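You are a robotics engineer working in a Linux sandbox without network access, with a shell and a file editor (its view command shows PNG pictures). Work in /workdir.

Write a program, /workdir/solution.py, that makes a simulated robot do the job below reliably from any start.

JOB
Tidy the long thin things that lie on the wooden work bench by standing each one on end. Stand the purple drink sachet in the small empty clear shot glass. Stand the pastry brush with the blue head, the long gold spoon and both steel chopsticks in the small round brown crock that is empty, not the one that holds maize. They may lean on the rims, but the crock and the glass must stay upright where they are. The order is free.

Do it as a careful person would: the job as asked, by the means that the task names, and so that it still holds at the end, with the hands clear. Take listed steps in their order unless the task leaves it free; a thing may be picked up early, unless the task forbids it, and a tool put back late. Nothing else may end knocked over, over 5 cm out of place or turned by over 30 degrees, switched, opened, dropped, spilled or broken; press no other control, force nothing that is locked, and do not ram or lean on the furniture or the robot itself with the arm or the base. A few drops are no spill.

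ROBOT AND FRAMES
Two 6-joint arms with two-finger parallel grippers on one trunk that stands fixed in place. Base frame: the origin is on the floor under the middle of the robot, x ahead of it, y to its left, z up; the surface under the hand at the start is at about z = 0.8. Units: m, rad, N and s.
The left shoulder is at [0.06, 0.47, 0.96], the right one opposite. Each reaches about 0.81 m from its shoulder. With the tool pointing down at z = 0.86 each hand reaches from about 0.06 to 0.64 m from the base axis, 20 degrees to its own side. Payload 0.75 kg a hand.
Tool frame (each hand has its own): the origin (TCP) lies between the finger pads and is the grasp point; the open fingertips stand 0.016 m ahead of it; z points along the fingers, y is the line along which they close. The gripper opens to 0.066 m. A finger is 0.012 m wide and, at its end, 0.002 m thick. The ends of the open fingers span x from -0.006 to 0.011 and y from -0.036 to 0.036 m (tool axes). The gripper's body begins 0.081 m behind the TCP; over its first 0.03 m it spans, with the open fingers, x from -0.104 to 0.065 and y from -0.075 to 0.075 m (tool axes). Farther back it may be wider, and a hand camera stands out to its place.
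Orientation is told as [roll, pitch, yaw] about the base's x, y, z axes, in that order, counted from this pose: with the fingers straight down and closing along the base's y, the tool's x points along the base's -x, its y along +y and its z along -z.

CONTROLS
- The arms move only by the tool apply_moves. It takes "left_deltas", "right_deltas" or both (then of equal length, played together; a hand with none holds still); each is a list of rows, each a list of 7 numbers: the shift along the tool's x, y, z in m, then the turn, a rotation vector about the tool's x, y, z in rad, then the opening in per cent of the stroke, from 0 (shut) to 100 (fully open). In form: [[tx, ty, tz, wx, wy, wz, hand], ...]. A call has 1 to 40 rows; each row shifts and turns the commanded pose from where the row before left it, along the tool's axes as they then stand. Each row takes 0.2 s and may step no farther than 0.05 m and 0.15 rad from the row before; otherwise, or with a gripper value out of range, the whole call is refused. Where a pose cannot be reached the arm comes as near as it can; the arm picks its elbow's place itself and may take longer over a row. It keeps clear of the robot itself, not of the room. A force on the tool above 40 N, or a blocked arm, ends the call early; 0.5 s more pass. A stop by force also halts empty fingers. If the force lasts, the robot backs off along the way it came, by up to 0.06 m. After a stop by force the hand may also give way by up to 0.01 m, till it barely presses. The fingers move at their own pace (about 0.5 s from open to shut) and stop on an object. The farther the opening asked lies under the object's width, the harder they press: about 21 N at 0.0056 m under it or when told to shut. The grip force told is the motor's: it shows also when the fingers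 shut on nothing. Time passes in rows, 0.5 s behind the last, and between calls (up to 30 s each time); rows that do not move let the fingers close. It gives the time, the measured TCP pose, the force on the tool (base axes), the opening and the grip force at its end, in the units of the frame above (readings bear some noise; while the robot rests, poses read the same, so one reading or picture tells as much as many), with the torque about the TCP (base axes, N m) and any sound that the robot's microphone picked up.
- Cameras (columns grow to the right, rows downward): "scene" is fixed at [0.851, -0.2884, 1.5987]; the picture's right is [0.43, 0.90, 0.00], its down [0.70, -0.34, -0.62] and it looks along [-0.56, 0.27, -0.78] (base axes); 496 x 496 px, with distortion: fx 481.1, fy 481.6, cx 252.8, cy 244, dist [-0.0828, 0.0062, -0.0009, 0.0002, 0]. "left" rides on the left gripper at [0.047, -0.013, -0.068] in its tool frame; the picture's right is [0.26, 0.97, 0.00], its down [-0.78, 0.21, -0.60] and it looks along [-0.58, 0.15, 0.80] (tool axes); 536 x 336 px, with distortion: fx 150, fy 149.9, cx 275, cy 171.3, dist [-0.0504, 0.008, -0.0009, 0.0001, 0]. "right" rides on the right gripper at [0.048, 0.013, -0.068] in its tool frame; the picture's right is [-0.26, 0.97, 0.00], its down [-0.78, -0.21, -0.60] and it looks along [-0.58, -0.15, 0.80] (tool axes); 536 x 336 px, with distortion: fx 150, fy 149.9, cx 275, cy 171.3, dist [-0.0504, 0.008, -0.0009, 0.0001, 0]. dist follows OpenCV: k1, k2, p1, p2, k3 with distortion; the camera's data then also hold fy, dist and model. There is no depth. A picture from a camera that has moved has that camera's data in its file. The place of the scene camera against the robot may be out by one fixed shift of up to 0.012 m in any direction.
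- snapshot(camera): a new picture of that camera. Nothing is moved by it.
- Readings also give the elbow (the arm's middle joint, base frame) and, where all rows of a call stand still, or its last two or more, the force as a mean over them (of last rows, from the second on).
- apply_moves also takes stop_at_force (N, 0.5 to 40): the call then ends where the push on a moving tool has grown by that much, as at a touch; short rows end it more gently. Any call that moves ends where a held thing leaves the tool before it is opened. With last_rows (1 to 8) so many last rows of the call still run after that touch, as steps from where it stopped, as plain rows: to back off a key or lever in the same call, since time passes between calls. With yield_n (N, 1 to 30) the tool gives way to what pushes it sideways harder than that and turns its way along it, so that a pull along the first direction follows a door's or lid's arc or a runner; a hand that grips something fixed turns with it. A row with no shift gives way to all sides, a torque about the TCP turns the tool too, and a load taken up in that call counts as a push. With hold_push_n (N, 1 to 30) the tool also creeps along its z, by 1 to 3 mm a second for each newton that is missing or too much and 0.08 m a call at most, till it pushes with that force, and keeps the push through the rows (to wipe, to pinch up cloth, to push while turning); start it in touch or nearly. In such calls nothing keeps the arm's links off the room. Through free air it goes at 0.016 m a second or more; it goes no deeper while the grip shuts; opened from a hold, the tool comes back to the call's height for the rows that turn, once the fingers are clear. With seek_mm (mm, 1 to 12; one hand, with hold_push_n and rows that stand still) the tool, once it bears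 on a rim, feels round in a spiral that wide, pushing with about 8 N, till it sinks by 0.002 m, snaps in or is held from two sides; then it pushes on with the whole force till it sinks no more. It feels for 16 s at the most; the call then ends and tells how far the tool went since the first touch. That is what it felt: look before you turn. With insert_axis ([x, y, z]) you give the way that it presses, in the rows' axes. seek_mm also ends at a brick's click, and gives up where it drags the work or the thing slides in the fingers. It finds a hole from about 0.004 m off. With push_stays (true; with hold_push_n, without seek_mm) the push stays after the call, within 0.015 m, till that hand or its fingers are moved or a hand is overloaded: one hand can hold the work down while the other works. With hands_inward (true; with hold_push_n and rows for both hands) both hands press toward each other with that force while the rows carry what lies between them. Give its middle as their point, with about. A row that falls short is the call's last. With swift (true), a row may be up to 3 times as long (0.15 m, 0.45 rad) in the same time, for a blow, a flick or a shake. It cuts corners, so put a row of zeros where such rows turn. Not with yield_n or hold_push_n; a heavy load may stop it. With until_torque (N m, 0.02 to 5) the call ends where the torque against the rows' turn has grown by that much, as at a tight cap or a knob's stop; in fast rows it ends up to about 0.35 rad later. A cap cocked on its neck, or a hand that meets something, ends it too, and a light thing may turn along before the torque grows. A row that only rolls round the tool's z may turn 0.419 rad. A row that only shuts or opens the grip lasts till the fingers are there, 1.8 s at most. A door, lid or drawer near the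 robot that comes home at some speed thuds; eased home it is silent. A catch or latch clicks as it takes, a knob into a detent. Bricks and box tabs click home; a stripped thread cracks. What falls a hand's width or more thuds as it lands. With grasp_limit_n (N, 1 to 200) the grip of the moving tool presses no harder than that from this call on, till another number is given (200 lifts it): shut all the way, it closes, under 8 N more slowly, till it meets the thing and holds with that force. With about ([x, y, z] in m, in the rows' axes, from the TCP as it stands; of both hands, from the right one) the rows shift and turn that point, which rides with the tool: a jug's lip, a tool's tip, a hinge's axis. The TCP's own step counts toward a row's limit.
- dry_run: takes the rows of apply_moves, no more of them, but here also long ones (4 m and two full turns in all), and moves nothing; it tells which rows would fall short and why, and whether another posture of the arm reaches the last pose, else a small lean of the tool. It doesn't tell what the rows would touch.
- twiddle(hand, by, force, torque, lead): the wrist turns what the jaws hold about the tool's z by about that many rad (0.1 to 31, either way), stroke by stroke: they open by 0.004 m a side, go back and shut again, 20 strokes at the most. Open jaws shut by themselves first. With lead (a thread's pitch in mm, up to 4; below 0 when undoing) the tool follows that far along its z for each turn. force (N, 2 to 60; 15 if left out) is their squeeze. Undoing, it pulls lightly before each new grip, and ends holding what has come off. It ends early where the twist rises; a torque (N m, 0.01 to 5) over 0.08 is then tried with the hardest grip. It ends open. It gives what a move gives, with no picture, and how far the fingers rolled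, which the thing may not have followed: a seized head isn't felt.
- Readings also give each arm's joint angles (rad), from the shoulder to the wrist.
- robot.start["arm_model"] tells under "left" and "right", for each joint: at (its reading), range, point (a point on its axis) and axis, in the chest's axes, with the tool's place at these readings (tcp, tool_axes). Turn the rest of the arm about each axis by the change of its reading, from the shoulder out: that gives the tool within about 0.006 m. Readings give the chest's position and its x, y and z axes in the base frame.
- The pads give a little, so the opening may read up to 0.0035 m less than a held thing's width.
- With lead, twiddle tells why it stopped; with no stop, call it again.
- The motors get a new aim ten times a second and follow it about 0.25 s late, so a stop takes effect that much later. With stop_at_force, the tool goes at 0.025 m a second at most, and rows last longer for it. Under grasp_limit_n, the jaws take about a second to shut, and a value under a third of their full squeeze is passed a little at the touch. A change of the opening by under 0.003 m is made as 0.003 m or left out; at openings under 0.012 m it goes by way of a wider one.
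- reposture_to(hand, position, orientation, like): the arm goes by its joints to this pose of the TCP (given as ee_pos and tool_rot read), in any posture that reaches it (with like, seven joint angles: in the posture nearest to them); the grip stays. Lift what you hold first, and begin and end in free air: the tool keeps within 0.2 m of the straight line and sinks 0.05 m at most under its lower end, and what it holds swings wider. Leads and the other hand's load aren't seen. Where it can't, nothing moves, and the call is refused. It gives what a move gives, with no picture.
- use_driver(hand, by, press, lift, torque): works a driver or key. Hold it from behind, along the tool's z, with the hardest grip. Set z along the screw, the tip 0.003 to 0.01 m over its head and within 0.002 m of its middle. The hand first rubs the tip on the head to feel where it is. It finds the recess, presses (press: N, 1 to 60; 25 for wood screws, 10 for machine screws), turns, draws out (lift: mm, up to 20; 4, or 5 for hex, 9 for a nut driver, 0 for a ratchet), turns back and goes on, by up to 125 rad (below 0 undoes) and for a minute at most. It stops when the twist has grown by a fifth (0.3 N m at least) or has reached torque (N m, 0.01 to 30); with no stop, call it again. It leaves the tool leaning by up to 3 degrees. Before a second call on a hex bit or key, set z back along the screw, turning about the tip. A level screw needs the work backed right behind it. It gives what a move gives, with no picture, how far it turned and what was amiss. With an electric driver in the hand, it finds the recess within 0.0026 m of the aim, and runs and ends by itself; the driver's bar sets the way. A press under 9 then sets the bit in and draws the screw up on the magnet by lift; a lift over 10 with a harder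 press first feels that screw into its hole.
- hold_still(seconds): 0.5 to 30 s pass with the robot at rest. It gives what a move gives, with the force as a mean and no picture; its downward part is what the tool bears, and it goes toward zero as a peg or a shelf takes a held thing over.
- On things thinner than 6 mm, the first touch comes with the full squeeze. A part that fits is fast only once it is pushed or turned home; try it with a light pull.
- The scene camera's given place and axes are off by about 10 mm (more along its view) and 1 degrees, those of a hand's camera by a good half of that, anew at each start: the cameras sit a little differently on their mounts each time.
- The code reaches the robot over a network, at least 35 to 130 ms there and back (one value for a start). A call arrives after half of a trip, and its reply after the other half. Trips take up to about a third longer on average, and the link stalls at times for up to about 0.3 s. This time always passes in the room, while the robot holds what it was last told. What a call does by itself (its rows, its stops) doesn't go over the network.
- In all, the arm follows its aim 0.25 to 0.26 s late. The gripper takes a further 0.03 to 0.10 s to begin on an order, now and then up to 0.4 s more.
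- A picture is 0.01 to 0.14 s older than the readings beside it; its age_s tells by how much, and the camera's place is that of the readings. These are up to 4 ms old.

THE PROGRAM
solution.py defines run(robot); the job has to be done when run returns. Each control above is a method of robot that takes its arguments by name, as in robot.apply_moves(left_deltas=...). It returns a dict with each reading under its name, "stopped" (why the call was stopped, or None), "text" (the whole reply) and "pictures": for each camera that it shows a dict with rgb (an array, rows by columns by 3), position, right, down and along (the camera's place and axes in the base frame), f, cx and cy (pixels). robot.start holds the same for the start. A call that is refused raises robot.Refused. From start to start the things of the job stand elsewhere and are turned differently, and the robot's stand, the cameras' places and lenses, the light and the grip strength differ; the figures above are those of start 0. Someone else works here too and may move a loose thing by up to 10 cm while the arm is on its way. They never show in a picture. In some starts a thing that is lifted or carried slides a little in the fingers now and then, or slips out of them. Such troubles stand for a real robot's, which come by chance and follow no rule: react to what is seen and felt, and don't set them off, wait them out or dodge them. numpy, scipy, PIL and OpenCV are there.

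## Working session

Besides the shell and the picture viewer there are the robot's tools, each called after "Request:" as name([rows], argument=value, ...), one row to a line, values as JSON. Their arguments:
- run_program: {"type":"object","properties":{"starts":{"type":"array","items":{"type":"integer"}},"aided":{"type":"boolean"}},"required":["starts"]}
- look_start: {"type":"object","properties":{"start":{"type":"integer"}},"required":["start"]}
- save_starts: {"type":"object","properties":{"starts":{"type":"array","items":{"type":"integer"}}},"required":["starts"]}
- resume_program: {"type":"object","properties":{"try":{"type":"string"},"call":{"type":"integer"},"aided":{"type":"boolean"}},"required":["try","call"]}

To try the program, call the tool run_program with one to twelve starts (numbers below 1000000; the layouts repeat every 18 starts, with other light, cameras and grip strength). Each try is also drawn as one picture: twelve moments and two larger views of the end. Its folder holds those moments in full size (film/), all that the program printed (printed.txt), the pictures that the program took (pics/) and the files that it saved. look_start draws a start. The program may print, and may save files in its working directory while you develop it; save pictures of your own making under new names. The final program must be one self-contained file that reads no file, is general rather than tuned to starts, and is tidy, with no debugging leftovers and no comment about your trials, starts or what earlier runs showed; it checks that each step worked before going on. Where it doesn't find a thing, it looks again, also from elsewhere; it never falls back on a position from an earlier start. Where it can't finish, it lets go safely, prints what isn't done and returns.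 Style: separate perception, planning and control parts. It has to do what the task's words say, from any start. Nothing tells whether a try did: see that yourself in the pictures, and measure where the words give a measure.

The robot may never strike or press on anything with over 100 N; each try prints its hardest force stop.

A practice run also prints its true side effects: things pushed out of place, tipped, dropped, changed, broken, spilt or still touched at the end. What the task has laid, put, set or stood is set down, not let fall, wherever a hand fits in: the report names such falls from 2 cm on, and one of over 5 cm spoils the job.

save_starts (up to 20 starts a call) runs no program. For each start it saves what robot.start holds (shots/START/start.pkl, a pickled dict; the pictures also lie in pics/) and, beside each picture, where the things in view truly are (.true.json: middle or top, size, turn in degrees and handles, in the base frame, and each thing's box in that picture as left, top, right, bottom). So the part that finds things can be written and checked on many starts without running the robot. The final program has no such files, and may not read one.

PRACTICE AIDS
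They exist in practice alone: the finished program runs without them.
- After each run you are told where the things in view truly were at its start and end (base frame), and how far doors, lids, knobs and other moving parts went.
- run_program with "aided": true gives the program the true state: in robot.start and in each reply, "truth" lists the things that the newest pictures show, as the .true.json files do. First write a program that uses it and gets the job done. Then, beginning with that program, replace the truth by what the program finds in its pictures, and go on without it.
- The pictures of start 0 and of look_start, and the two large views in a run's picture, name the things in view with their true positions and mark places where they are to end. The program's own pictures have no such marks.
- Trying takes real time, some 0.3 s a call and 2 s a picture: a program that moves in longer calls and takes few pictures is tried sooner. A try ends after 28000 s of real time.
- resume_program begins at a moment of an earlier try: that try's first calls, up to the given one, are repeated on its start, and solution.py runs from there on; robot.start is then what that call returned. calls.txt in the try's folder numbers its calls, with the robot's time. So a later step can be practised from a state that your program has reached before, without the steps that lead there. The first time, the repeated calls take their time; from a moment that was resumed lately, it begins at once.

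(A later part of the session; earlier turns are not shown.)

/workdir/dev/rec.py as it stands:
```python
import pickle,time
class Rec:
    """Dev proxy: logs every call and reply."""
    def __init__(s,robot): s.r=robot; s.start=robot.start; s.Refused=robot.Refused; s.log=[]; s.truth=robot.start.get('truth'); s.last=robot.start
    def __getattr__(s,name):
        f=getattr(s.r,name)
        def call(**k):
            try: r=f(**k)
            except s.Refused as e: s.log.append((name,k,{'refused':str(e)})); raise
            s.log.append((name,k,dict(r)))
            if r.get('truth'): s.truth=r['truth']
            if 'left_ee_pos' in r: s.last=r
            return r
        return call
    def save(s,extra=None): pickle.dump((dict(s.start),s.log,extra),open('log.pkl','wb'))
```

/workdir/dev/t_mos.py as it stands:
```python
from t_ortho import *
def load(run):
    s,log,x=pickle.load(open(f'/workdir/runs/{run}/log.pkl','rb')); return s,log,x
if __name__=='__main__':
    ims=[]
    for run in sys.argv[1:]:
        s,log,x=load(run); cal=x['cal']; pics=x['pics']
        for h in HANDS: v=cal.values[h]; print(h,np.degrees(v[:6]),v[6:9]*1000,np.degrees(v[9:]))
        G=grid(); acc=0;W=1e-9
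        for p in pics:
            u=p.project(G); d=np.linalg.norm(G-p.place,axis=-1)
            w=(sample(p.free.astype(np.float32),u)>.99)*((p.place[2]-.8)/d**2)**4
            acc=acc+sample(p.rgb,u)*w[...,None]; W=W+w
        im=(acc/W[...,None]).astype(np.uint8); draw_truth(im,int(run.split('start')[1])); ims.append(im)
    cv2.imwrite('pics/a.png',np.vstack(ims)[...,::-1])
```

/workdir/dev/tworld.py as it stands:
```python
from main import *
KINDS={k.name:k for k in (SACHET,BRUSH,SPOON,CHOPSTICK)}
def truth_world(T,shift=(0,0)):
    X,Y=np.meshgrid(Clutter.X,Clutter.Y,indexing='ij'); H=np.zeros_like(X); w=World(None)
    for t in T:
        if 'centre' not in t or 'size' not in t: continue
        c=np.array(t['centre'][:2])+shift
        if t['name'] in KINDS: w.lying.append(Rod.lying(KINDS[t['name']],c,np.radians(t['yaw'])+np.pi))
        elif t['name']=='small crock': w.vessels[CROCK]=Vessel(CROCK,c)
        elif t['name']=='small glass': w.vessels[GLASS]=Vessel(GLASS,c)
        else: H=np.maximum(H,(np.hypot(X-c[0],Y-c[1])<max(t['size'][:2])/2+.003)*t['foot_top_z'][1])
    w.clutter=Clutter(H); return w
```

Request:
run_program(starts=[101,102,103,104,105,106], aided=true)

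```text
start 101: the program crashed; ended at 188 s after 83 calls; force stops 0; side effects: none; picture: runs/008_start101/film.png
truly, at the start (base frame, m): drink sachet middle [0.506, -0.207, 0.804], turned -173.0 degrees; shot top [0.569, -0.027, 0.808], turned -162.0 degrees; pastry brush middle [0.353, -0.413, 0.806], turned -57.0 degrees; long spoon middle [0.393, 0.387, 0.802], turned -178.0 degrees; steel chopstick middle [0.45, -0.28, 0.802], turned -180.0 degrees; steel chopstick middle [0.526, 0.312, 0.802], turned 89.0 degrees; small crock middle [0.449, 0.062, 0.851], turned 173.0 degrees; small glass middle [0.568, -0.027, 0.828], turned -162.0 degrees; soybean measuring cup middle [0.635, 0.22, 0.85], turned -90.0 degrees; rice wine bowl middle [0.63, 0.092, 0.823], turned 90.0 degrees; steel cup middle [0.655, -0.04, 0.839], turned 90.0 degrees; tea cup middle [0.675, -0.13, 0.833], turned 90.0 degrees; stone mortar middle [0.665, -0.27, 0.843], turned 90.0 degrees
truly, at the end (base frame, m): drink sachet middle [0.506, -0.207, 0.804], turned -173.0 degrees; shot top [0.569, -0.027, 0.808], turned -162.0 degrees; pastry brush middle [0.353, -0.413, 0.806], turned -57.0 degrees; crock top [0.449, 0.062, 0.805], turned 173.0 degrees; long spoon middle [0.393, 0.387, 0.802], turned -178.0 degrees; steel chopstick middle [0.45, -0.28, 0.802], turned -180.0 degrees; steel chopstick middle [0.526, 0.312, 0.802], turned 89.0 degrees; small crock middle [0.449, 0.062, 0.851], turned 173.0 degrees; small glass middle [0.568, -0.027, 0.828], turned -162.0 degrees; rice wine bowl middle [0.63, 0.092, 0.823], turned 90.0 degrees; steel cup middle [0.655, -0.04, 0.839], turned 90.0 degrees; soybean measuring cup middle [0.635, 0.22, 0.85],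 turned -90.0 degrees; hand vacuum power button middle [0.456, 0.75, 0.897], slid to -0.0 (shut 0.0, open 0.002); tea cup middle [0.675, -0.13, 0.833], turned 90.0 degrees; fresh tofu block middle [0.763, 0.065, 0.828]; stone mortar middle [0.665, -0.27, 0.843], turned 90.0 degrees
truly, parts that move: hand vacuum power button slides from 0 (shut) to 2 (open) mm: -0 at the start, -0 to -0 on the way, -0 at the end
drink sachet right side +1 tilt 0 st 0.090 call 49
   miss 1.4 touch -6.0 at -2.6 gap 0.0445 6.6 lifted 0.0238 [  0.  -0. -45.]/[-0.  0.] over 0.0 [-215.  -11.  146.]/[-53. -21.]
   replanned over 0.0 [-198. -137.   91.]/[-23. -51.]
   replanned    down 3.2 [ 4.  2. 73.]/[0. 1.] Traceback (most recent call last):
  File "<frozen runpy>", line 203, in _run_module_as_main
  File "<frozen runpy>", line 88, in _run_code
  File "solution.py", line 9, in run
    try: go(rb,rig,X)
         ~~^^^^^^^^^^
  File "solution.py", line 77, in go
    try: tidy(rod)
         ~~~~^^^^^
  File "solution.py", line 72, in tidy
    W.standing.append(p.rod); vs=[ob.look()]+rig.view(ob,p.rod.at(np.array([.55,.75,1])*rod.kind.length),tool[:,2],1,taken=vs); X['ev'].append(('free',vs,p.rod,None,rb.truth))
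                      ^^^^^
AttributeError: 'NoneType' object has no attribute 'rod'

start 102: the program crashed; ended at 193 s after 82 calls; force stops 0; side effects: none; picture: runs/008_start102/film.png
truly, at the start (base frame, m): drink sachet middle [0.362, -0.177, 0.804], turned -141.0 degrees; shot top [0.542, -0.181, 0.808], turned 99.0 degrees; pastry brush middle [0.474, -0.362, 0.806], turned -129.0 degrees; long spoon middle [0.438, 0.361, 0.802], turned -35.0 degrees; steel chopstick middle [0.45, -0.23, 0.802], turned -180.0 degrees; steel chopstick middle [0.46, 0.25, 0.802], turned -180.0 degrees; small crock middle [0.422, 0.025, 0.851], turned 55.0 degrees; small glass middle [0.542, -0.18, 0.828], turned 99.0 degrees; rice wine bowl middle [0.63, 0.142, 0.823], turned 90.0 degrees; steel cup middle [0.655, 0.01, 0.839], turned 90.0 degrees; soybean measuring cup middle [0.635, 0.27, 0.85], turned -90.0 degrees; tea cup middle [0.675, -0.08, 0.833], turned 90.0 degrees; stone mortar middle [0.665, -0.22, 0.843], turned 90.0 degrees; garlic clove middle [0.604, -0.375, 0.81], turned 90.0 degrees; side dish plate middle [0.62, -0.375, 0.81], turned 90.0 degrees; garlic clove middle [0.628, -0.375, 0.81], turned 90.0 degrees
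truly, at the end (base frame, m): drink sachet middle [0.362, -0.177, 0.804], turned -141.0 degrees; shot top [0.542, -0.181, 0.808], turned 99.0 degrees; pastry brush middle [0.474, -0.362, 0.806], turned -129.0 degrees; crock top [0.422, 0.025, 0.805], turned 55.0 degrees; long spoon middle [0.438, 0.361, 0.802], turned -35.0 degrees; steel chopstick middle [0.45, -0.23, 0.802], turned -180.0 degrees; steel chopstick middle [0.46, 0.25, 0.802], turned -180.0 degrees; garlic clove middle [0.604, -0.375, 0.81], turned 90.0 degrees; small glass middle [0.542, -0.18, 0.828], turned 99.0 degrees; side dish plate middle [0.62, -0.375, 0.81], turned 90.0 degrees; garlic clove middle [0.628, -0.375, 0.81], turned 90.0 degrees; wooden pestle middle [0.715, -0.335, 0.895], turned 90.0 degrees; stone mortar middle [0.665, -0.22, 0.843], turned 90.0 degrees; tea cup middle [0.675, -0.08, 0.833], turned 90.0 degrees; hand vacuum power button middle [0.456, 0.8, 0.897], slid to -0.0 (shut 0.0, open 0.002); small crock middle [0.422, 0.025, 0.851], turned 55.0 degrees
truly, parts that move: hand vacuum power button slides from 0 (shut) to 2 (open) mm: -0 at the start, -0 to -0 on the way, -0 at the end
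drink sachet right side +1 tilt 10 st 0.100 call 49
   miss 1.3 touch -4.0 at -1.0 gap 0.044 4.6 lifted 0.0226 [ -0.   2. -45.]/[ 0. -0.] over 0.0 [-214.  -53.  113.]/[ 53. -20.]
   replanned over 0.0 [-204.   98.   98.]/[  9. -55.]
   replanned    down 1.3 [ 2. -1. 71.]/[-0.  1.] Traceback (most recent call last):
  File "<frozen runpy>", line 203, in _run_module_as_main
  File "<frozen runpy>", line 88, in _run_code
  File "solution.py", line 9, in run
    try: go(rb,rig,X)
         ~~^^^^^^^^^^
  File "solution.py", line 77, in go
    try: tidy(rod)
         ~~~~^^^^^
  File "solution.py", line 72, in tidy
    W.standing.append(p.rod); vs=[ob.look()]+rig.view(ob,p.rod.at(np.array([.55,.75,1])*rod.kind.length),tool[:,2],1,taken=vs); X['ev'].append(('free',vs,p.rod,None,rb.truth))
                      ^^^^^
AttributeError: 'NoneType' object has no attribute 'rod'

start 103: the program ran to its end; ended at 109 s after 48 calls; force stops 1, the hardest at 40 N; side effects: none; picture: runs/008_start103/film.png
truly, at the start (base frame, m): drink sachet middle [0.48, -0.13, 0.804], turned -180.0 degrees; shot top [0.453, -0.066, 0.808], turned -152.0 degrees; pastry brush middle [0.449, -0.368, 0.806], turned -43.0 degrees; long spoon middle [0.391, 0.444, 0.802], turned 7.0 degrees; steel chopstick middle [0.438, -0.182, 0.802], turned -7.0 degrees; steel chopstick middle [0.396, 0.23, 0.802], turned -136.0 degrees; small glass middle [0.452, -0.067, 0.828], turned -152.0 degrees; small crock middle [0.53, 0.05, 0.851], turned 90.0 degrees; rice wine bowl middle [0.63, 0.192, 0.823], turned 90.0 degrees; steel cup middle [0.655, 0.06, 0.839], turned 90.0 degrees; stone mortar middle [0.665, -0.17, 0.843], turned 90.0 degrees; garlic clove middle [0.604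, -0.325, 0.81], turned 90.0 degrees; tea cup middle [0.675, -0.03, 0.833], turned 90.0 degrees; side dish plate middle [0.62, -0.325, 0.81], turned 90.0 degrees; soybean measuring cup middle [0.635, 0.32, 0.85], turned -90.0 degrees; garlic clove middle [0.628, -0.325, 0.81], turned 90.0 degrees
truly, at the end (base frame, m): drink sachet middle [0.48, -0.13, 0.804], turned -180.0 degrees; shot top [0.453, -0.066, 0.808], turned -152.0 degrees; pastry brush middle [0.449, -0.368, 0.806], turned -43.0 degrees; crock top [0.53, 0.05, 0.805], turned 90.0 degrees; long spoon middle [0.391, 0.444, 0.802], turned 7.0 degrees; steel chopstick middle [0.438, -0.182, 0.802], turned -7.0 degrees; steel chopstick middle [0.396, 0.23, 0.802], turned -136.0 degrees; small crock middle [0.53, 0.05, 0.851], turned 90.0 degrees; small glass middle [0.452, -0.067, 0.828], turned -152.0 degrees; tea cup middle [0.675, -0.03, 0.833], turned 90.0 degrees; steel cup middle [0.655, 0.06, 0.839], turned 90.0 degrees; stone mortar middle [0.665, -0.17, 0.843], turned 90.0 degrees; rice wine bowl middle [0.63, 0.192, 0.823], turned 90.0 degrees; mandarin middle [0.81, 0.0, 0.821], turned 90.0 degrees; mandarin middle [0.81, -0.065, 0.821], turned 90.0 degrees; wooden pestle middle [0.715, -0.285, 0.895], turned 90.0 degrees
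truly, parts that move: hand vacuum power button slides from 0 (shut) to 2 (open) mm: -0 at the start, -0 to -0 on the way, -0 at the end
SETBACK the right arm was stopped: stopped in row 3 (right hand): the force on the tool passed its limit at 40 N (the readings are from after the stop); the commanded pose is now the measured one

start 104: the program crashed; ended at 191 s after 81 calls; force stops 0; side effects: none; picture: runs/008_start104/film.png
truly, at the start (base frame, m): drink sachet middle [0.466, -0.197, 0.804], turned -55.0 degrees; pastry brush middle [0.401, -0.421, 0.806], turned 39.0 degrees; long spoon middle [0.5, 0.359, 0.802], turned -9.0 degrees; steel chopstick middle [0.45, -0.28, 0.802], turned -180.0 degrees; steel chopstick middle [0.46, 0.117, 0.802], turned -44.0 degrees; small crock middle [0.453, -0.044, 0.851], turned -13.0 degrees; garlic clove middle [0.604, -0.425, 0.81], turned 90.0 degrees; stone mortar middle [0.665, -0.27, 0.843], turned 90.0 degrees; small glass middle [0.577, -0.108, 0.828], turned -170.0 degrees; side dish plate middle [0.62, -0.425, 0.81], turned 90.0 degrees; garlic clove middle [0.628, -0.425, 0.81], turned 90.0 degrees; wooden pestle middle [0.715, -0.385, 0.895], turned 90.0 degrees; tea cup middle [0.675, -0.13, 0.833], turned 90.0 degrees; rice wine bowl middle [0.63, 0.092, 0.823], turned 90.0 degrees; soybean measuring cup middle [0.635, 0.22, 0.85], turned -90.0 degrees; steel cup middle [0.655, -0.04, 0.839], turned 90.0 degrees
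truly, at the end (base frame, m): drink sachet middle [0.468, -0.196, 0.804], turned -53.0 degrees; pastry brush middle [0.401, -0.421, 0.806], turned 39.0 degrees; crock top [0.453, -0.044, 0.805], turned -13.0 degrees; long spoon middle [0.5, 0.359, 0.802], turned -9.0 degrees; steel chopstick middle [0.45, -0.28, 0.802], turned -180.0 degrees; steel chopstick middle [0.46, 0.117, 0.802], turned -44.0 degrees; stone mortar middle [0.665, -0.27, 0.843], turned 90.0 degrees; garlic clove middle [0.604, -0.425, 0.81], turned 90.0 degrees; side dish plate middle [0.62, -0.425, 0.81], turned 90.0 degrees; garlic clove middle [0.628, -0.425, 0.81], turned 90.0 degrees; wooden pestle middle [0.715, -0.385, 0.895], turned 90.0 degrees; small glass middle [0.577, -0.108, 0.828], turned -170.0 degrees; tea cup middle [0.675, -0.13, 0.833], turned 90.0 degrees; small crock middle [0.453, -0.044, 0.851], turned -13.0 degrees; steel cup middle [0.655, -0.04, 0.839], turned 90.0 degrees; walnut middle [0.835, -0.305, 0.815], turned 165.0 degrees
truly, parts that move: hand vacuum power button slides from 0 (shut) to 2 (open) mm: -0 at the start, -0 to -0 on the way, -0 at the end
drink sachet right side +1 tilt 0 st 0.110 call 49
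   miss 1.0 touch -4.0 at -1.9 gap 0.0437 4.6 lifted 0.0274 [ -0.   5. -42.]/[2. 0.] over 0.0 [-215.   95.   84.]/[ 53. -22.]
   replanned over 0.0 [-220.   62.  104.]/[57. -7.]
   replanned    down 1.2 [-1. -1. 69.]/[-0.  0.] Traceback (most recent call last):
  File "<frozen runpy>", line 203, in _run_module_as_main
  File "<frozen runpy>", line 88, in _run_code
  File "solution.py", line 9, in run
    try: go(rb,rig,X)
         ~~^^^^^^^^^^
  File "solution.py", line 77, in go
    try: tidy(rod)
         ~~~~^^^^^
  File "solution.py", line 72, in tidy
    W.standing.append(p.rod); vs=[ob.look()]+rig.view(ob,p.rod.at(np.array([.55,.75,1])*rod.kind.length),tool[:,2],1,taken=vs); X['ev'].append(('free',vs,p.rod,None,rb.truth))
                      ^^^^^
AttributeError: 'NoneType' object has no attribute 'rod'

start 105: the program crashed; ended at 137 s after 66 calls; force stops 0; side effects: none; picture: runs/008_start105/film.png
truly, at the start (base frame, m): drink sachet middle [0.48, -0.18, 0.804], turned -180.0 degrees; shot top [0.488, -0.128, 0.808], turned -5.0 degrees; pastry brush middle [0.447, -0.419, 0.806], turned 45.0 degrees; long spoon middle [0.455, 0.421, 0.802], turned 91.0 degrees; steel chopstick middle [0.466, -0.281, 0.802], turned -180.0 degrees; steel chopstick middle [0.424, 0.209, 0.802], turned -25.0 degrees; small crock middle [0.464, -0.007, 0.851], turned -92.0 degrees; small glass middle [0.489, -0.128, 0.828], turned -5.0 degrees; rice wine bowl middle [0.63, 0.142, 0.823], turned 90.0 degrees; soybean measuring cup middle [0.635, 0.27, 0.85], turned -90.0 degrees; steel cup middle [0.655, 0.01, 0.839], turned 90.0 degrees; tea cup middle [0.675, -0.08, 0.833], turned 90.0 degrees; stone mortar middle [0.665, -0.22, 0.843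], turned 90.0 degrees
truly, at the end (base frame, m): drink sachet middle [0.48, -0.18, 0.804], turned -180.0 degrees; shot top [0.488, -0.128, 0.808], turned -5.0 degrees; pastry brush middle [0.447, -0.419, 0.806], turned 45.0 degrees; long spoon middle [0.455, 0.421, 0.802], turned 91.0 degrees; steel chopstick middle [0.466, -0.281, 0.802], turned -180.0 degrees; steel chopstick middle [0.424, 0.209, 0.802], turned -25.0 degrees; small glass middle [0.489, -0.128, 0.828], turned -5.0 degrees; small crock middle [0.464, -0.007, 0.851], turned -92.0 degrees; tea cup middle [0.675, -0.08, 0.833], turned 90.0 degrees; stone mortar middle [0.665, -0.22, 0.843], turned 90.0 degrees; steel cup middle [0.655, 0.01, 0.839], turned 90.0 degrees; wooden pestle middle [0.715, -0.335, 0.895], turned 90.0 degrees; rice wine bowl middle [0.63, 0.142, 0.823], turned 90.0 degrees; garlic clove middle [0.604, -0.375, 0.81], turned 90.0 degrees; side dish plate middle [0.62, -0.375, 0.81], turned 90.0 degrees; garlic clove middle [0.628, -0.375, 0.81], turned 90.0 degrees
truly, parts that move: hand vacuum power button slides from 0 (shut) to 2 (open) mm: -0 at the start, -0 to -0 on the way, -0 at the end
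drink sachet right side -1 tilt 0 st 0.110 call 49
   miss 2.3 touch -2.0 at -0.0 gap 0.0372 4.6 lifted 0.018 [ -1.  -1. -40.]/[-0. -1.] over 0.0 [-196.   58.   23.]/[57.  0.]
   replanned Traceback (most recent call last):
  File "<frozen runpy>", line 203, in _run_module_as_main
  File "<frozen runpy>", line 88, in _run_code
  File "solution.py", line 9, in run
    try: go(rb,rig,X)
         ~~^^^^^^^^^^
  File "solution.py", line 77, in go
    try: tidy(rod)
         ~~~~^^^^^
  File "solution.py", line 60, in tidy
    tcp,tool=tool_for(held,p.rod.foot,p.rod.axes); top=tcp+P.drop(v)*UP
                           ^^^^^
AttributeError: 'NoneType' object has no attribute 'rod'

start 106: the program crashed; ended at 154 s after 66 calls; force stops 0; side effects: none; picture: runs/008_start106/film.png
truly, at the start (base frame, m): drink sachet middle [0.448, -0.181, 0.804], turned 126.0 degrees; shot top [0.536, -0.167, 0.808], turned 166.0 degrees; pastry brush middle [0.472, -0.387, 0.806], turned -51.0 degrees; long spoon middle [0.399, 0.324, 0.802], turned -74.0 degrees; steel chopstick middle [0.364, -0.225, 0.802], turned 86.0 degrees; steel chopstick middle [0.46, 0.2, 0.802], turned -180.0 degrees; small crock middle [0.45, -0.008, 0.851], turned 128.0 degrees; small glass middle [0.535, -0.167, 0.828], turned 166.0 degrees; rice wine bowl middle [0.63, 0.092, 0.823], turned 90.0 degrees; stone mortar middle [0.665, -0.27, 0.843], turned 90.0 degrees; soybean measuring cup middle [0.635, 0.22, 0.85], turned -90.0 degrees; tea cup middle [0.675, -0.13, 0.833], turned 90.0 degrees; steel cup middle [0.655, -0.04, 0.839], turned 90.0 degrees; garlic clove middle [0.604, -0.425, 0.81], turned 90.0 degrees; side dish plate middle [0.62, -0.425, 0.81],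 turned 90.0 degrees; garlic clove middle [0.628, -0.425, 0.81], turned 90.0 degrees
truly, at the end (base frame, m): drink sachet middle [0.448, -0.181, 0.804], turned 126.0 degrees; shot top [0.536, -0.167, 0.808], turned 166.0 degrees; pastry brush middle [0.472, -0.387, 0.806], turned -51.0 degrees; long spoon middle [0.399, 0.324, 0.802], turned -74.0 degrees; steel chopstick middle [0.364, -0.225, 0.802], turned 86.0 degrees; steel chopstick middle [0.46, 0.2, 0.802], turned -180.0 degrees; small glass middle [0.535, -0.167, 0.828], turned 166.0 degrees; tea cup middle [0.675, -0.13, 0.833], turned 90.0 degrees; stone mortar middle [0.665, -0.27, 0.843], turned 90.0 degrees; steel cup middle [0.655, -0.04, 0.839], turned 90.0 degrees; small crock middle [0.45, -0.008, 0.851], turned 128.0 degrees; wooden pestle middle [0.715, -0.385, 0.895], turned 90.0 degrees; mandarin middle [0.81, -0.165, 0.821], turned 90.0 degrees; mandarin middle [0.81, -0.1, 0.821], turned 90.0 degrees; garlic clove middle [0.604, -0.425, 0.81], turned 90.0 degrees; rice wine bowl middle [0.63, 0.092, 0.823], turned 90.0 degrees
truly, parts that move: hand vacuum power button slides from 0 (shut) to 2 (open) mm: -0 at the start, -0 to -0 on the way, -0 at the end
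drink sachet right side -1 tilt 10 st 0.110 call 49
   miss 1.5 touch -2.0 at 2.1 gap 0.0405 4.2 lifted 0.0186 [ -1.  -1. -42.]/[ 0. -0.] over 0.0 [-195.  -67.   17.]/[-36. -43.]
   replanned Traceback (most recent call last):
  File "<frozen runpy>", line 203, in _run_module_as_main
  File "<frozen runpy>", line 88, in _run_code
  File "solution.py", line 9, in run
    try: go(rb,rig,X)
         ~~^^^^^^^^^^
  File "solution.py", line 77, in go
    try: tidy(rod)
         ~~~~^^^^^
  File "solution.py", line 60, in tidy
    tcp,tool=tool_for(held,p.rod.foot,p.rod.axes); top=tcp+P.drop(v)*UP
                           ^^^^^
AttributeError: 'NoneType' object has no attribute 'rod'
```

```bash
cd /workdir; ls -l --time-style=full-iso runs/008*/{solution.py,log.pkl} | cut -c24-130; python3 - <<'E'
import sys; sys.path.insert(0,'/workdir/dev')
from t_mos import *
np.set_printoptions(precision=3)
s,log,x=load('008_start103'); cal=x['cal']
for n,k,r in log[-4:]:
    print(n,{a:np.round(b,3) if 'deltas' in a else b for a,b in k.items()}); print(r.get('text','')[:900] if n!='snapshot' else '')
for run in ['008_start101','008_start106','007_start0']:
    s,log,x=load(run)
    print([(len(k['right_deltas']),round(k['right_deltas'][-1][6]),k.get('grasp_limit_n'),r['right_opening'],r['right_grip_force'],r['time']) for n,k,r in log[(49 if run[2]=='8' else 72):(62 if run[2]=='8' else 84)] if 'right_deltas' in k])
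E
```

```text
t 21488592 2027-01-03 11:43:03.357106067 +0000 runs/008_start101/log.pkl
t     6125 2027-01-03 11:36:39.049343502 +0000 runs/008_start101/solution.py
t 21479552 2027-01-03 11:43:02.705106039 +0000 runs/008_start102/log.pkl
t     6125 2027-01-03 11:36:38.341482666 +0000 runs/008_start102/solution.py
t 15179065 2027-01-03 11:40:05.049098546 +0000 runs/008_start103/log.pkl
t     6125 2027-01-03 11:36:10.638852691 +0000 runs/008_start103/solution.py
t 21481029 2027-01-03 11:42:45.049105295 +0000 runs/008_start104/log.pkl
t     6125 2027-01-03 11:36:10.187200608 +0000 runs/008_start104/solution.py
t 19239435 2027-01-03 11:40:41.453100082 +0000 runs/008_start105/log.pkl
t     6125 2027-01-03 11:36:10.865088669 +0000 runs/008_start105/solution.py
t 19244554 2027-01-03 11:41:37.117102429 +0000 runs/008_start106/log.pkl
t     6125 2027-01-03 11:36:11.007324765 +0000 runs/008_start106/solution.py
apply_moves {'left_deltas': array([[ -0.017,  -0.013,  -0.008,  -0.021,   0.012,   0.048, 100.   ],
       [ -0.022,  -0.015,   0.002,  -0.032,  -0.005,   0.109, 100.   ],
       [ -0.024,  -0.011,   0.002,  -0.034,  -0.002,   0.109, 100.   ],
       [ -0.025,  -0.006,   0.001,  -0.033,   0.003,   0.108, 100.   ],
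       [ -0.026,  -0.001,   0.001,  -0.031,   0.009,   0.107, 100.   ],
       [ -0.025,   0.003,   0.   ,  -0.029,   0.014,   0.107, 100.   ],
       [ -0.024,   0.008,   0.   ,  -0.025,   0.018,   0.106, 100.   ],
       [ -0.021,   0.012,   0.   ,  -0.021,   0.022,   0.106, 100.   ],
       [ -0.019,   0.015,   0.   ,  -0.016,   0.025,   0.105, 100.   ],
       [ -0.015,   0.018,  -0.   ,  -0.011,   0.027,   0.105, 100.   ],
       [ -0.011,   0.02 ,   0.   ,  -0.006,   0.028,   0.104, 100.   ],
       [ -0.007,   0.021,   0.   ,  -0.001,   0.029,   0.104, 100.   ],
       [ -0.003,   0.022,   0.   ,   0.004,   0.028,   0.103, 100.   ],
       [  0.001,   0.021,   0.001,   0.009,   0.026,   0.103, 100.   ],
       [  0.004,   0.02 ,   0.001,   0.014,   0.024,   0.103, 100.   ],
       [  0.008,   0.019,   0.001,   0.018,   0.02 ,   0.102, 100.   ],
       [  0.011,   0.016,   0.002,   0.021,   0.016,   0.102, 100.   ],
       [  0.013,   0.014,   0.002,   0.024,   0.012,   0.102, 100.   ],
       [  0.015,   0.011,   0.002,   0.026,   0.007,   0.102, 100.   ],
       [  0.016,   0.008,   0.003,   0.026,   0.002,   0.102, 100.   ],
       [  0.008,   0.002,   0.002,   0.013,  -0.001,   0.051, 100.   ]])}
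time: 83.2
left_ee_pos: [0.3002, 0.4998, 1.1009]
left_tool_rot: [0.005, -0.006, 0.002]
left_ft_force: [11.5, -0.5, 6.1]
left_ft_torque: [0.08, -0.16, 0.04]
left_opening: 0.066
left_grip_force: 0.0
left_joint angles: [-0.12, -0.38, 0.0, 1.817, -0.003, 1.7, -0.12]
left_elbow: [0.004, 0.463, 1.2611]
right_ee_pos: [0.2999, -0.4997, 1.0997]
right_tool_rot: [0.0, -0.004, -0.003]
right_ft_force: [11.5, -0.3, 9.8]
right_ft_torque: [-0.01, 0.46, -0.01]
right_opening: 0.066
right_grip_force: 0.0
right_joint angles: [-0.122, -0.382, 0.0, 1.824, 0.0, 1.696, -0.12]
right_elbow: [0.0042, -0.4628, 1.261]
left joints allow a turn about the tool's z of: [2.793, -3.142]
chest position: [-0.0001, 0.0001, 0.9599]
chest axes: [[1.0, 0.0, 0.0], [0.0, 1.0, 0.0], [0.0, 0.0, 1.0]]
apply_moves {'right_deltas': array([[ -0.027,   0.009,   0.002,  -0.012,   0.   ,  -0.012, 100.   ],
       [ -0.033,   0.019,  -0.002,  -0.025,  -0.028,  -0.03 , 100.   ],
       [ -0.032,   0.021,   0.002,  -0.027,  -0.026,  -0.028, 100.   ],
       [ -0.03 ,   0.023,   0.005,  -0.028,  -0.023,  -0.027, 100.   ],
       [ -0.028,   0.024,   0.008,  -0.03 ,  -0.021,  -0.026, 100.   ],
       [ -0.025,   0.026,   0.011,  -0.031,  -0.018,  -0.024, 100.   ],
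       [ -0.023,   0.027,   0.013,  -0.032,  -0.016,  -0.023, 100.   ],
       [ -0.02 ,   0.028,   0.016,  -0.033,  -0.014,  -0.022, 100.   ],
       [ -0.017,   0.028,   0.018,  -0.034,  -0.011,  -0.021, 100.   ],
       [ -0.014,   0.028,   0.02 ,  -0.035,  -0.009,  -0.019, 100.   ],
       [ -0.011,   0.029,   0.022,  -0.035,  -0.007,  -0.018, 100.   ],
       [ -0.008,   0.028,   0.023,  -0.036,  -0.005,  -0.017, 100.   ],
       [ -0.005,   0.028,   0.025,  -0.036,  -0.003,  -0.016, 100.   ],
       [ -0.002,   0.027,   0.026,  -0.036,  -0.001,  -0.014, 100.   ],
       [  0.   ,   0.027,   0.027,  -0.037,   0.001,  -0.013, 100.   ],
       [  0.003,   0.026,   0.027,  -0.037,   0.003,  -0.012, 100.   ],
       [  0.003,   0.012,   0.014,  -0.018,   0.002,  -0.006, 100.   ]])}
time: 108.2
left_ee_pos: [0.299, 0.4997, 1.1005]
left_tool_rot: [0.003, -0.004, 0.002]
left_ft_force: [11.0, -0.1, 6.5]
left_ft_torque: [0.1, -0.14, 0.03]
left_opening: 0.066
left_grip_force: 0.1
left_joint angles: [-0.12, -0.384, 0.0, 1.822, -0.003, 1.7, -0.12]
left_elbow: [0.003, 0.4631, 1.2598]
right_ee_pos: [0.5077, -0.0133, 0.9743]
right_tool_rot: [0.454, -0.239, 0.314]
right_ft_force: [-26.0, -21.2, -6.7]
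right_ft_torque: [-0.38, 0.25, 0.18]
right_opening: 0.066
right_grip_force: 0.0
right_joint angles: [0.693, 0.866, 0.0, 0.572, 0.344, 1.328, 0.304]
right_elbow: [0.265, -0.2989, 1.109]
right joints allow a turn about the tool's z of: [2.618, -3.316]
chest position: [-0.0001, 0.0001, 0.9599]
chest axes: [[1.0, 0.0, 0.0], [0.0, 1.0, 0.0], [0.0, 0.0, 1.0]]
snapshot {'camera': 'right'}

apply_moves {'right_deltas': array([[  0.004,  -0.002,  -0.019,   0.002,   0.002,   0.046, 100.   ],
       [  0.016,  -0.012,  -0.002,   0.013,   0.043,   0.094, 100.   ],
       [  0.018,  -0.014,  -0.001,   0.015,   0.042,   0.096, 100.   ],
       [  0.019,  -0.017,  -0.   ,   0.018,   0.04 ,   0.097, 100.   ],
       [  0.02 ,  -0.02 ,   0.001,   0.02 ,   0.039,   0.098, 100.   ],
       [  0.01 ,  -0.011,   0.001,   0.011,   0.019,   0.049, 100.   ]])}
time: 109.3
left_ee_pos: [0.2989, 0.5001, 1.1006]
left_tool_rot: [0.007, -0.003, 0.002]
left_ft_force: [1.0, 1.6, 1.1]
left_ft_torque: [-0.08, 0.05, -0.03]
left_opening: 0.066
left_grip_force: 0.1
left_joint angles: [-0.12, -0.384, 0.0, 1.822, -0.007, 1.7, -0.119]
left_elbow: [0.003, 0.4631, 1.2598]
right_ee_pos: [0.5002, -0.0249, 0.9667]
right_tool_rot: [0.455, -0.171, 0.26]
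right_ft_force: [-27.6, -22.1, -8.5]
right_ft_torque: [0.29, -0.26, -0.18]
right_opening: 0.066
right_grip_force: 0.1
right_joint angles: [0.682, 0.815, 0.0, 0.686, 0.358, 1.311, 0.347]
right_elbow: [0.261, -0.3059, 1.122]
right joints allow a turn about the tool's z of: [2.618, -3.316]
chest position: [-0.0001, 0.0001, 0.9599]
chest axes: [[1.0, 0.0, 0.0], [0.0, 1.0, 0.0], [0.0, 0.0, 1.0]]
stops so far: 1, the hardest at 40 N
stopped in row 3 (right hand): the force on the tool passed its limit at 40 N (the reading
[(37, 100, None, 0.0659, 0.1, 111.1), (4, 70, None, 0.0461, 0.1, 112.6), (2, 70, None, 0.0461, 0.1, 113.5), (3, 70, None, 0.0461, 0.1, 114.7), (2, 70, None, 0.0459, 0.2, 115.7), (2, 70, None, 0.0461, 0.1, 116.6), (2, 70, None, 0.0462, 0.0, 117.6), (3, 0, 6.0, 0.0445, 6.5, 123.5), (3, 0, None, 0.0445, 6.6, 124.7), (6, 0, None, 0.0238, 0.1, 126.5)]
[(24, 100, None, 0.066, 0.1, 117.0), (4, 70, None, 0.046, 0.1, 118.6), (3, 70, None, 0.0453, 0.1, 119.8), (2, 70, None, 0.0449, 0.1, 120.8), (3, 0, 6.0, 0.0405, 4.1, 126.9), (3, 0, None, 0.0405, 4.2, 128.1), (6, 0, None, 0.0186, 0.0, 130.1), (32, 0, None, 0.0, 25.6, 138.0)]
[(3, 58, None, 0.0379, 0.0, 145.5), (3, 58, None, 0.0379, 0.1, 146.7), (3, 58, None, 0.0379, 0.1, 147.9), (3, 58, None, 0.0379, 0.1, 149.1), (3, 58, None, 0.0382, 0.1, 150.2), (3, 58, None, 0.0382, 0.2, 151.4), (3, 0, 6.0, 0.029, 3.7, 157.9), (3, 0, None, 0.029, 3.5, 159.1), (7, 0, None, 0.0204, 4.1, 161.1)]
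```

View /workdir/runs/008_start103/film.png

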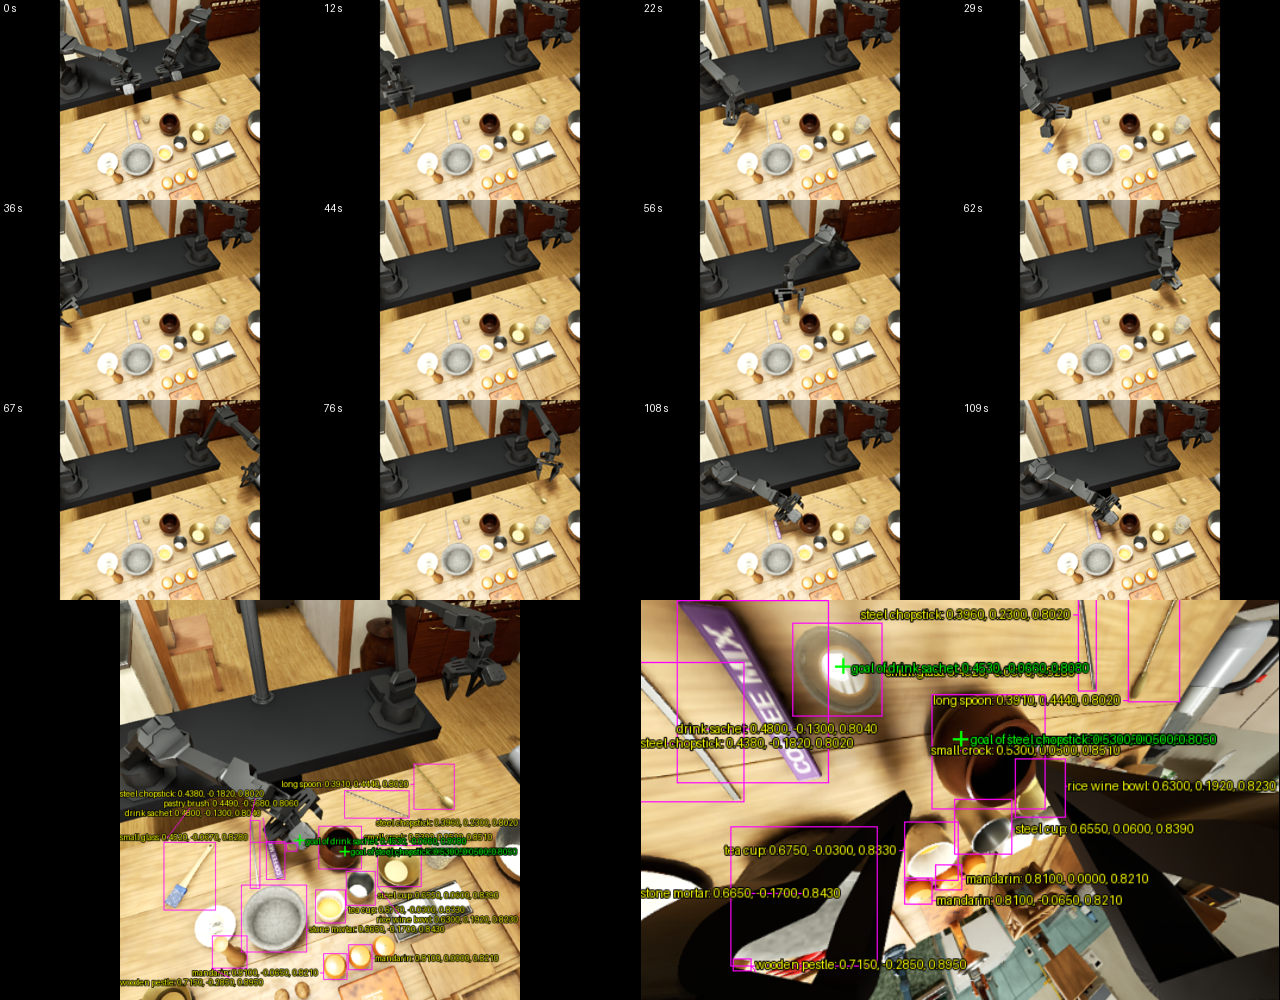

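```bash
cd /workdir && ls && ls src dev runs && wc -l src/*.py && cat src/p0_head.py src/p1_kin.py
```

```text
dev
pics
runs
shots
solution.py
src
start0
dev:
__pycache__
base.py
build.sh
chk.py
fit1.py
fit2.py
fit3.py
fit4.py
main.py
mont.py
rec.py
sfm.py
sub.py
t_cal.py
t_ev.py
t_fing.py
t_fing2.py
t_lag.py
t_mos.py
t_ortho.py
t_plan.py
t_shape.py
t_survey.py
t_track.py
tools_truth.py
tworld.py

runs:
002_start3
003_start0
004_start0
004_start21
005_start0
005_start6
006_start0
006_start1
007_start0
008_start101
008_start102
008_start103
008_start104
008_start105
008_start106

src:
p0_head.py
p1_kin.py
p2_cam.py
p3_world.py
p5_plan.py
p6_ctl.py
   23 src/p0_head.py
  112 src/p1_kin.py
  206 src/p2_cam.py
  153 src/p3_world.py
  291 src/p5_plan.py
  205 src/p6_ctl.py
  990 total
"""Stand the long thin things on the bench on end: the sachet in the shot glass, the rest in the empty crock.

The file has four parts: kinematics, perception, planning and control.
"""
import itertools
from dataclasses import dataclass, field, replace

import cv2
import numpy as np
from scipy import ndimage, optimize, spatial
from scipy.spatial.transform import Rotation

HANDS = ("right", "left")
SIDE = {"right": -1.0, "left": 1.0}
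BENCH_Z = 0.8
UP = np.array([0.0, 0.0, 1.0])
TOOL_DOWN = np.diag([-1.0, 1.0, -1.0])
STROKE = 0.066
TIP_Z = 0.016
TIP_X = (-0.001, 0.0086)
FINGER_FLARE = 0.2
FINGER_THICKENING = 0.41


# ----------------------------------------------------------------------------------------------------------------
# Kinematics
# ----------------------------------------------------------------------------------------------------------------

def unit(v):
    v = np.asarray(v, float)
    return v / np.linalg.norm(v, axis=-1, keepdims=True)


def heading(angle):
    """Level unit vectors with these bearings."""
    angle = np.asarray(angle, float)
    return np.stack([np.cos(angle), np.sin(angle), np.zeros_like(angle)], -1)


def wrap(angle):
    return (angle + np.pi) % (2 * np.pi) - np.pi


def turn(vector):
    """Rotation matrices of rotation vectors."""
    return Rotation.from_rotvec(vector).as_matrix()


def turn_vector(matrix):
    return Rotation.from_matrix(matrix).as_rotvec()


def about(axis, angle):
    """Rotation matrices about the x (0), y (1) or z (2) axis."""
    angle = np.asarray(angle, float)
    i, j = (axis + 1) % 3, (axis + 2) % 3
    matrix = np.zeros(angle.shape + (3, 3))
    matrix[..., axis, axis] = 1.0
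    matrix[..., i, i] = matrix[..., j, j] = np.cos(angle)
    matrix[..., j, i] = np.sin(angle)
    matrix[..., i, j] = -np.sin(angle)
    return matrix


def apply(matrices, vectors):
    return np.einsum("...ij,...j->...i", matrices, vectors)


class ArmModel:
    """Closed-form kinematics of one arm, for any batch of postures.

    A posture holds six angles: waist bearing, upper arm dip, elbow bend, forearm roll, wrist pitch, wrist roll.
    """

    JOINTS = [0, 1, 3, 4, 5, 6]
    WRIST_TO_TOOL = np.array([[0.0, 0.0, 1.0], [0.0, 1.0, 0.0], [-1.0, 0.0, 0.0]])

    def __init__(self, model, chest_place, chest_axes):
        points = np.array(model["point"])[self.JOINTS] @ chest_axes + chest_place
        axes = np.array(model["axis"])[self.JOINTS] @ chest_axes
        tcp = np.array(model["tcp"]) @ chest_axes + chest_place
        tool = (np.array(model["tool_axes"]) @ chest_axes).T
        self.shoulder, elbow, wrist = points[1], points[2], points[4]
        self.upper = np.linalg.norm(elbow - self.shoulder)
        self.fore = np.linalg.norm(wrist - elbow)
        self.hand = np.linalg.norm(tcp - wrist)
        readings = np.array(model["at"])[self.JOINTS]
        posture = self.solve(tcp, tool, np.sign(readings[4]))
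        self.sign = np.sign((self.joint_axes(posture)[1] * axes).sum(1))
        self.zero = posture - self.sign * readings
        self.limits = np.sort(self.zero[:, None] + self.sign[:, None] * np.array(model["range"])[self.JOINTS], 1)

    def posture(self, readings):
        return self.zero + self.sign * np.array(readings)[self.JOINTS]

    def readings(self, posture):
        return np.insert(self.sign * (posture - self.zero), 2, 0.0)

    def frames(self, q):
        """Elbow, wrist and TCP places, and the axes of the forearm and of the tool."""
        waist = about(2, q[..., 0])
        forearm = waist @ about(1, q[..., 1] + q[..., 2])
        elbow = self.shoulder + self.upper * (waist @ about(1, q[..., 1]))[..., 0]
        wrist = elbow + self.fore * forearm[..., 0]
        tool = forearm @ about(0, q[..., 3]) @ about(1, q[..., 4]) @ about(0, q[..., 5]) @ self.WRIST_TO_TOOL
        return elbow, wrist, wrist + self.hand * tool[..., 2], forearm, tool

    def pose(self, q):
        _, _, tcp, _, tool = self.frames(q)
        return tcp, tool

    def joint_axes(self, q):
        """A point on each joint's axis, and the axis."""
        elbow, wrist, _, forearm, tool = self.frames(q)
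        shoulder = np.broadcast_to(self.shoulder, wrist.shape)
        pitch = (forearm @ about(0, q[..., 3]))[..., 1]
        axes = [np.broadcast_to(UP, wrist.shape), forearm[..., 1], forearm[..., 1], forearm[..., 0], pitch, tool[..., 2]]
        return np.stack([shoulder, shoulder, elbow, wrist, wrist, wrist], -2), np.stack(axes, -2)

    def solve(self, tcp, tool, branch=1.0):
        """Elbow-up postures for tool poses, with the wrist pitch of the branch's sign. NaN where out of reach."""
        reach = tcp - self.hand * tool[..., 2] - self.shoulder
        length = np.linalg.norm(reach, axis=-1)
        bearing = np.arctan2(reach[..., 1], reach[..., 0])
        cosine = (length ** 2 - self.upper ** 2 - self.fore ** 2) / (2 * self.upper * self.fore)
        bend = np.arccos(np.where(np.abs(cosine) <= 1.0, cosine, np.nan))
        dip = -np.arcsin(reach[..., 2] / length)
        dip = dip - np.arctan2(self.fore * np.sin(bend), self.upper + self.fore * np.cos(bend))
        forearm = about(2, bearing) @ about(1, dip + bend)
        m = np.swapaxes(forearm, -1, -2) @ tool @ self.WRIST_TO_TOOL.T
        pitch = branch * np.arccos(np.clip(m[..., 0, 0], -1.0, 1.0))
        fore_roll = np.arctan2(branch * m[..., 1, 0], -branch * m[..., 2, 0])
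        wrist_roll = np.arctan2(branch * m[..., 0, 1], branch * m[..., 0, 2])
        return np.stack([bearing, dip, bend, fore_roll, pitch, wrist_roll], -1)
```

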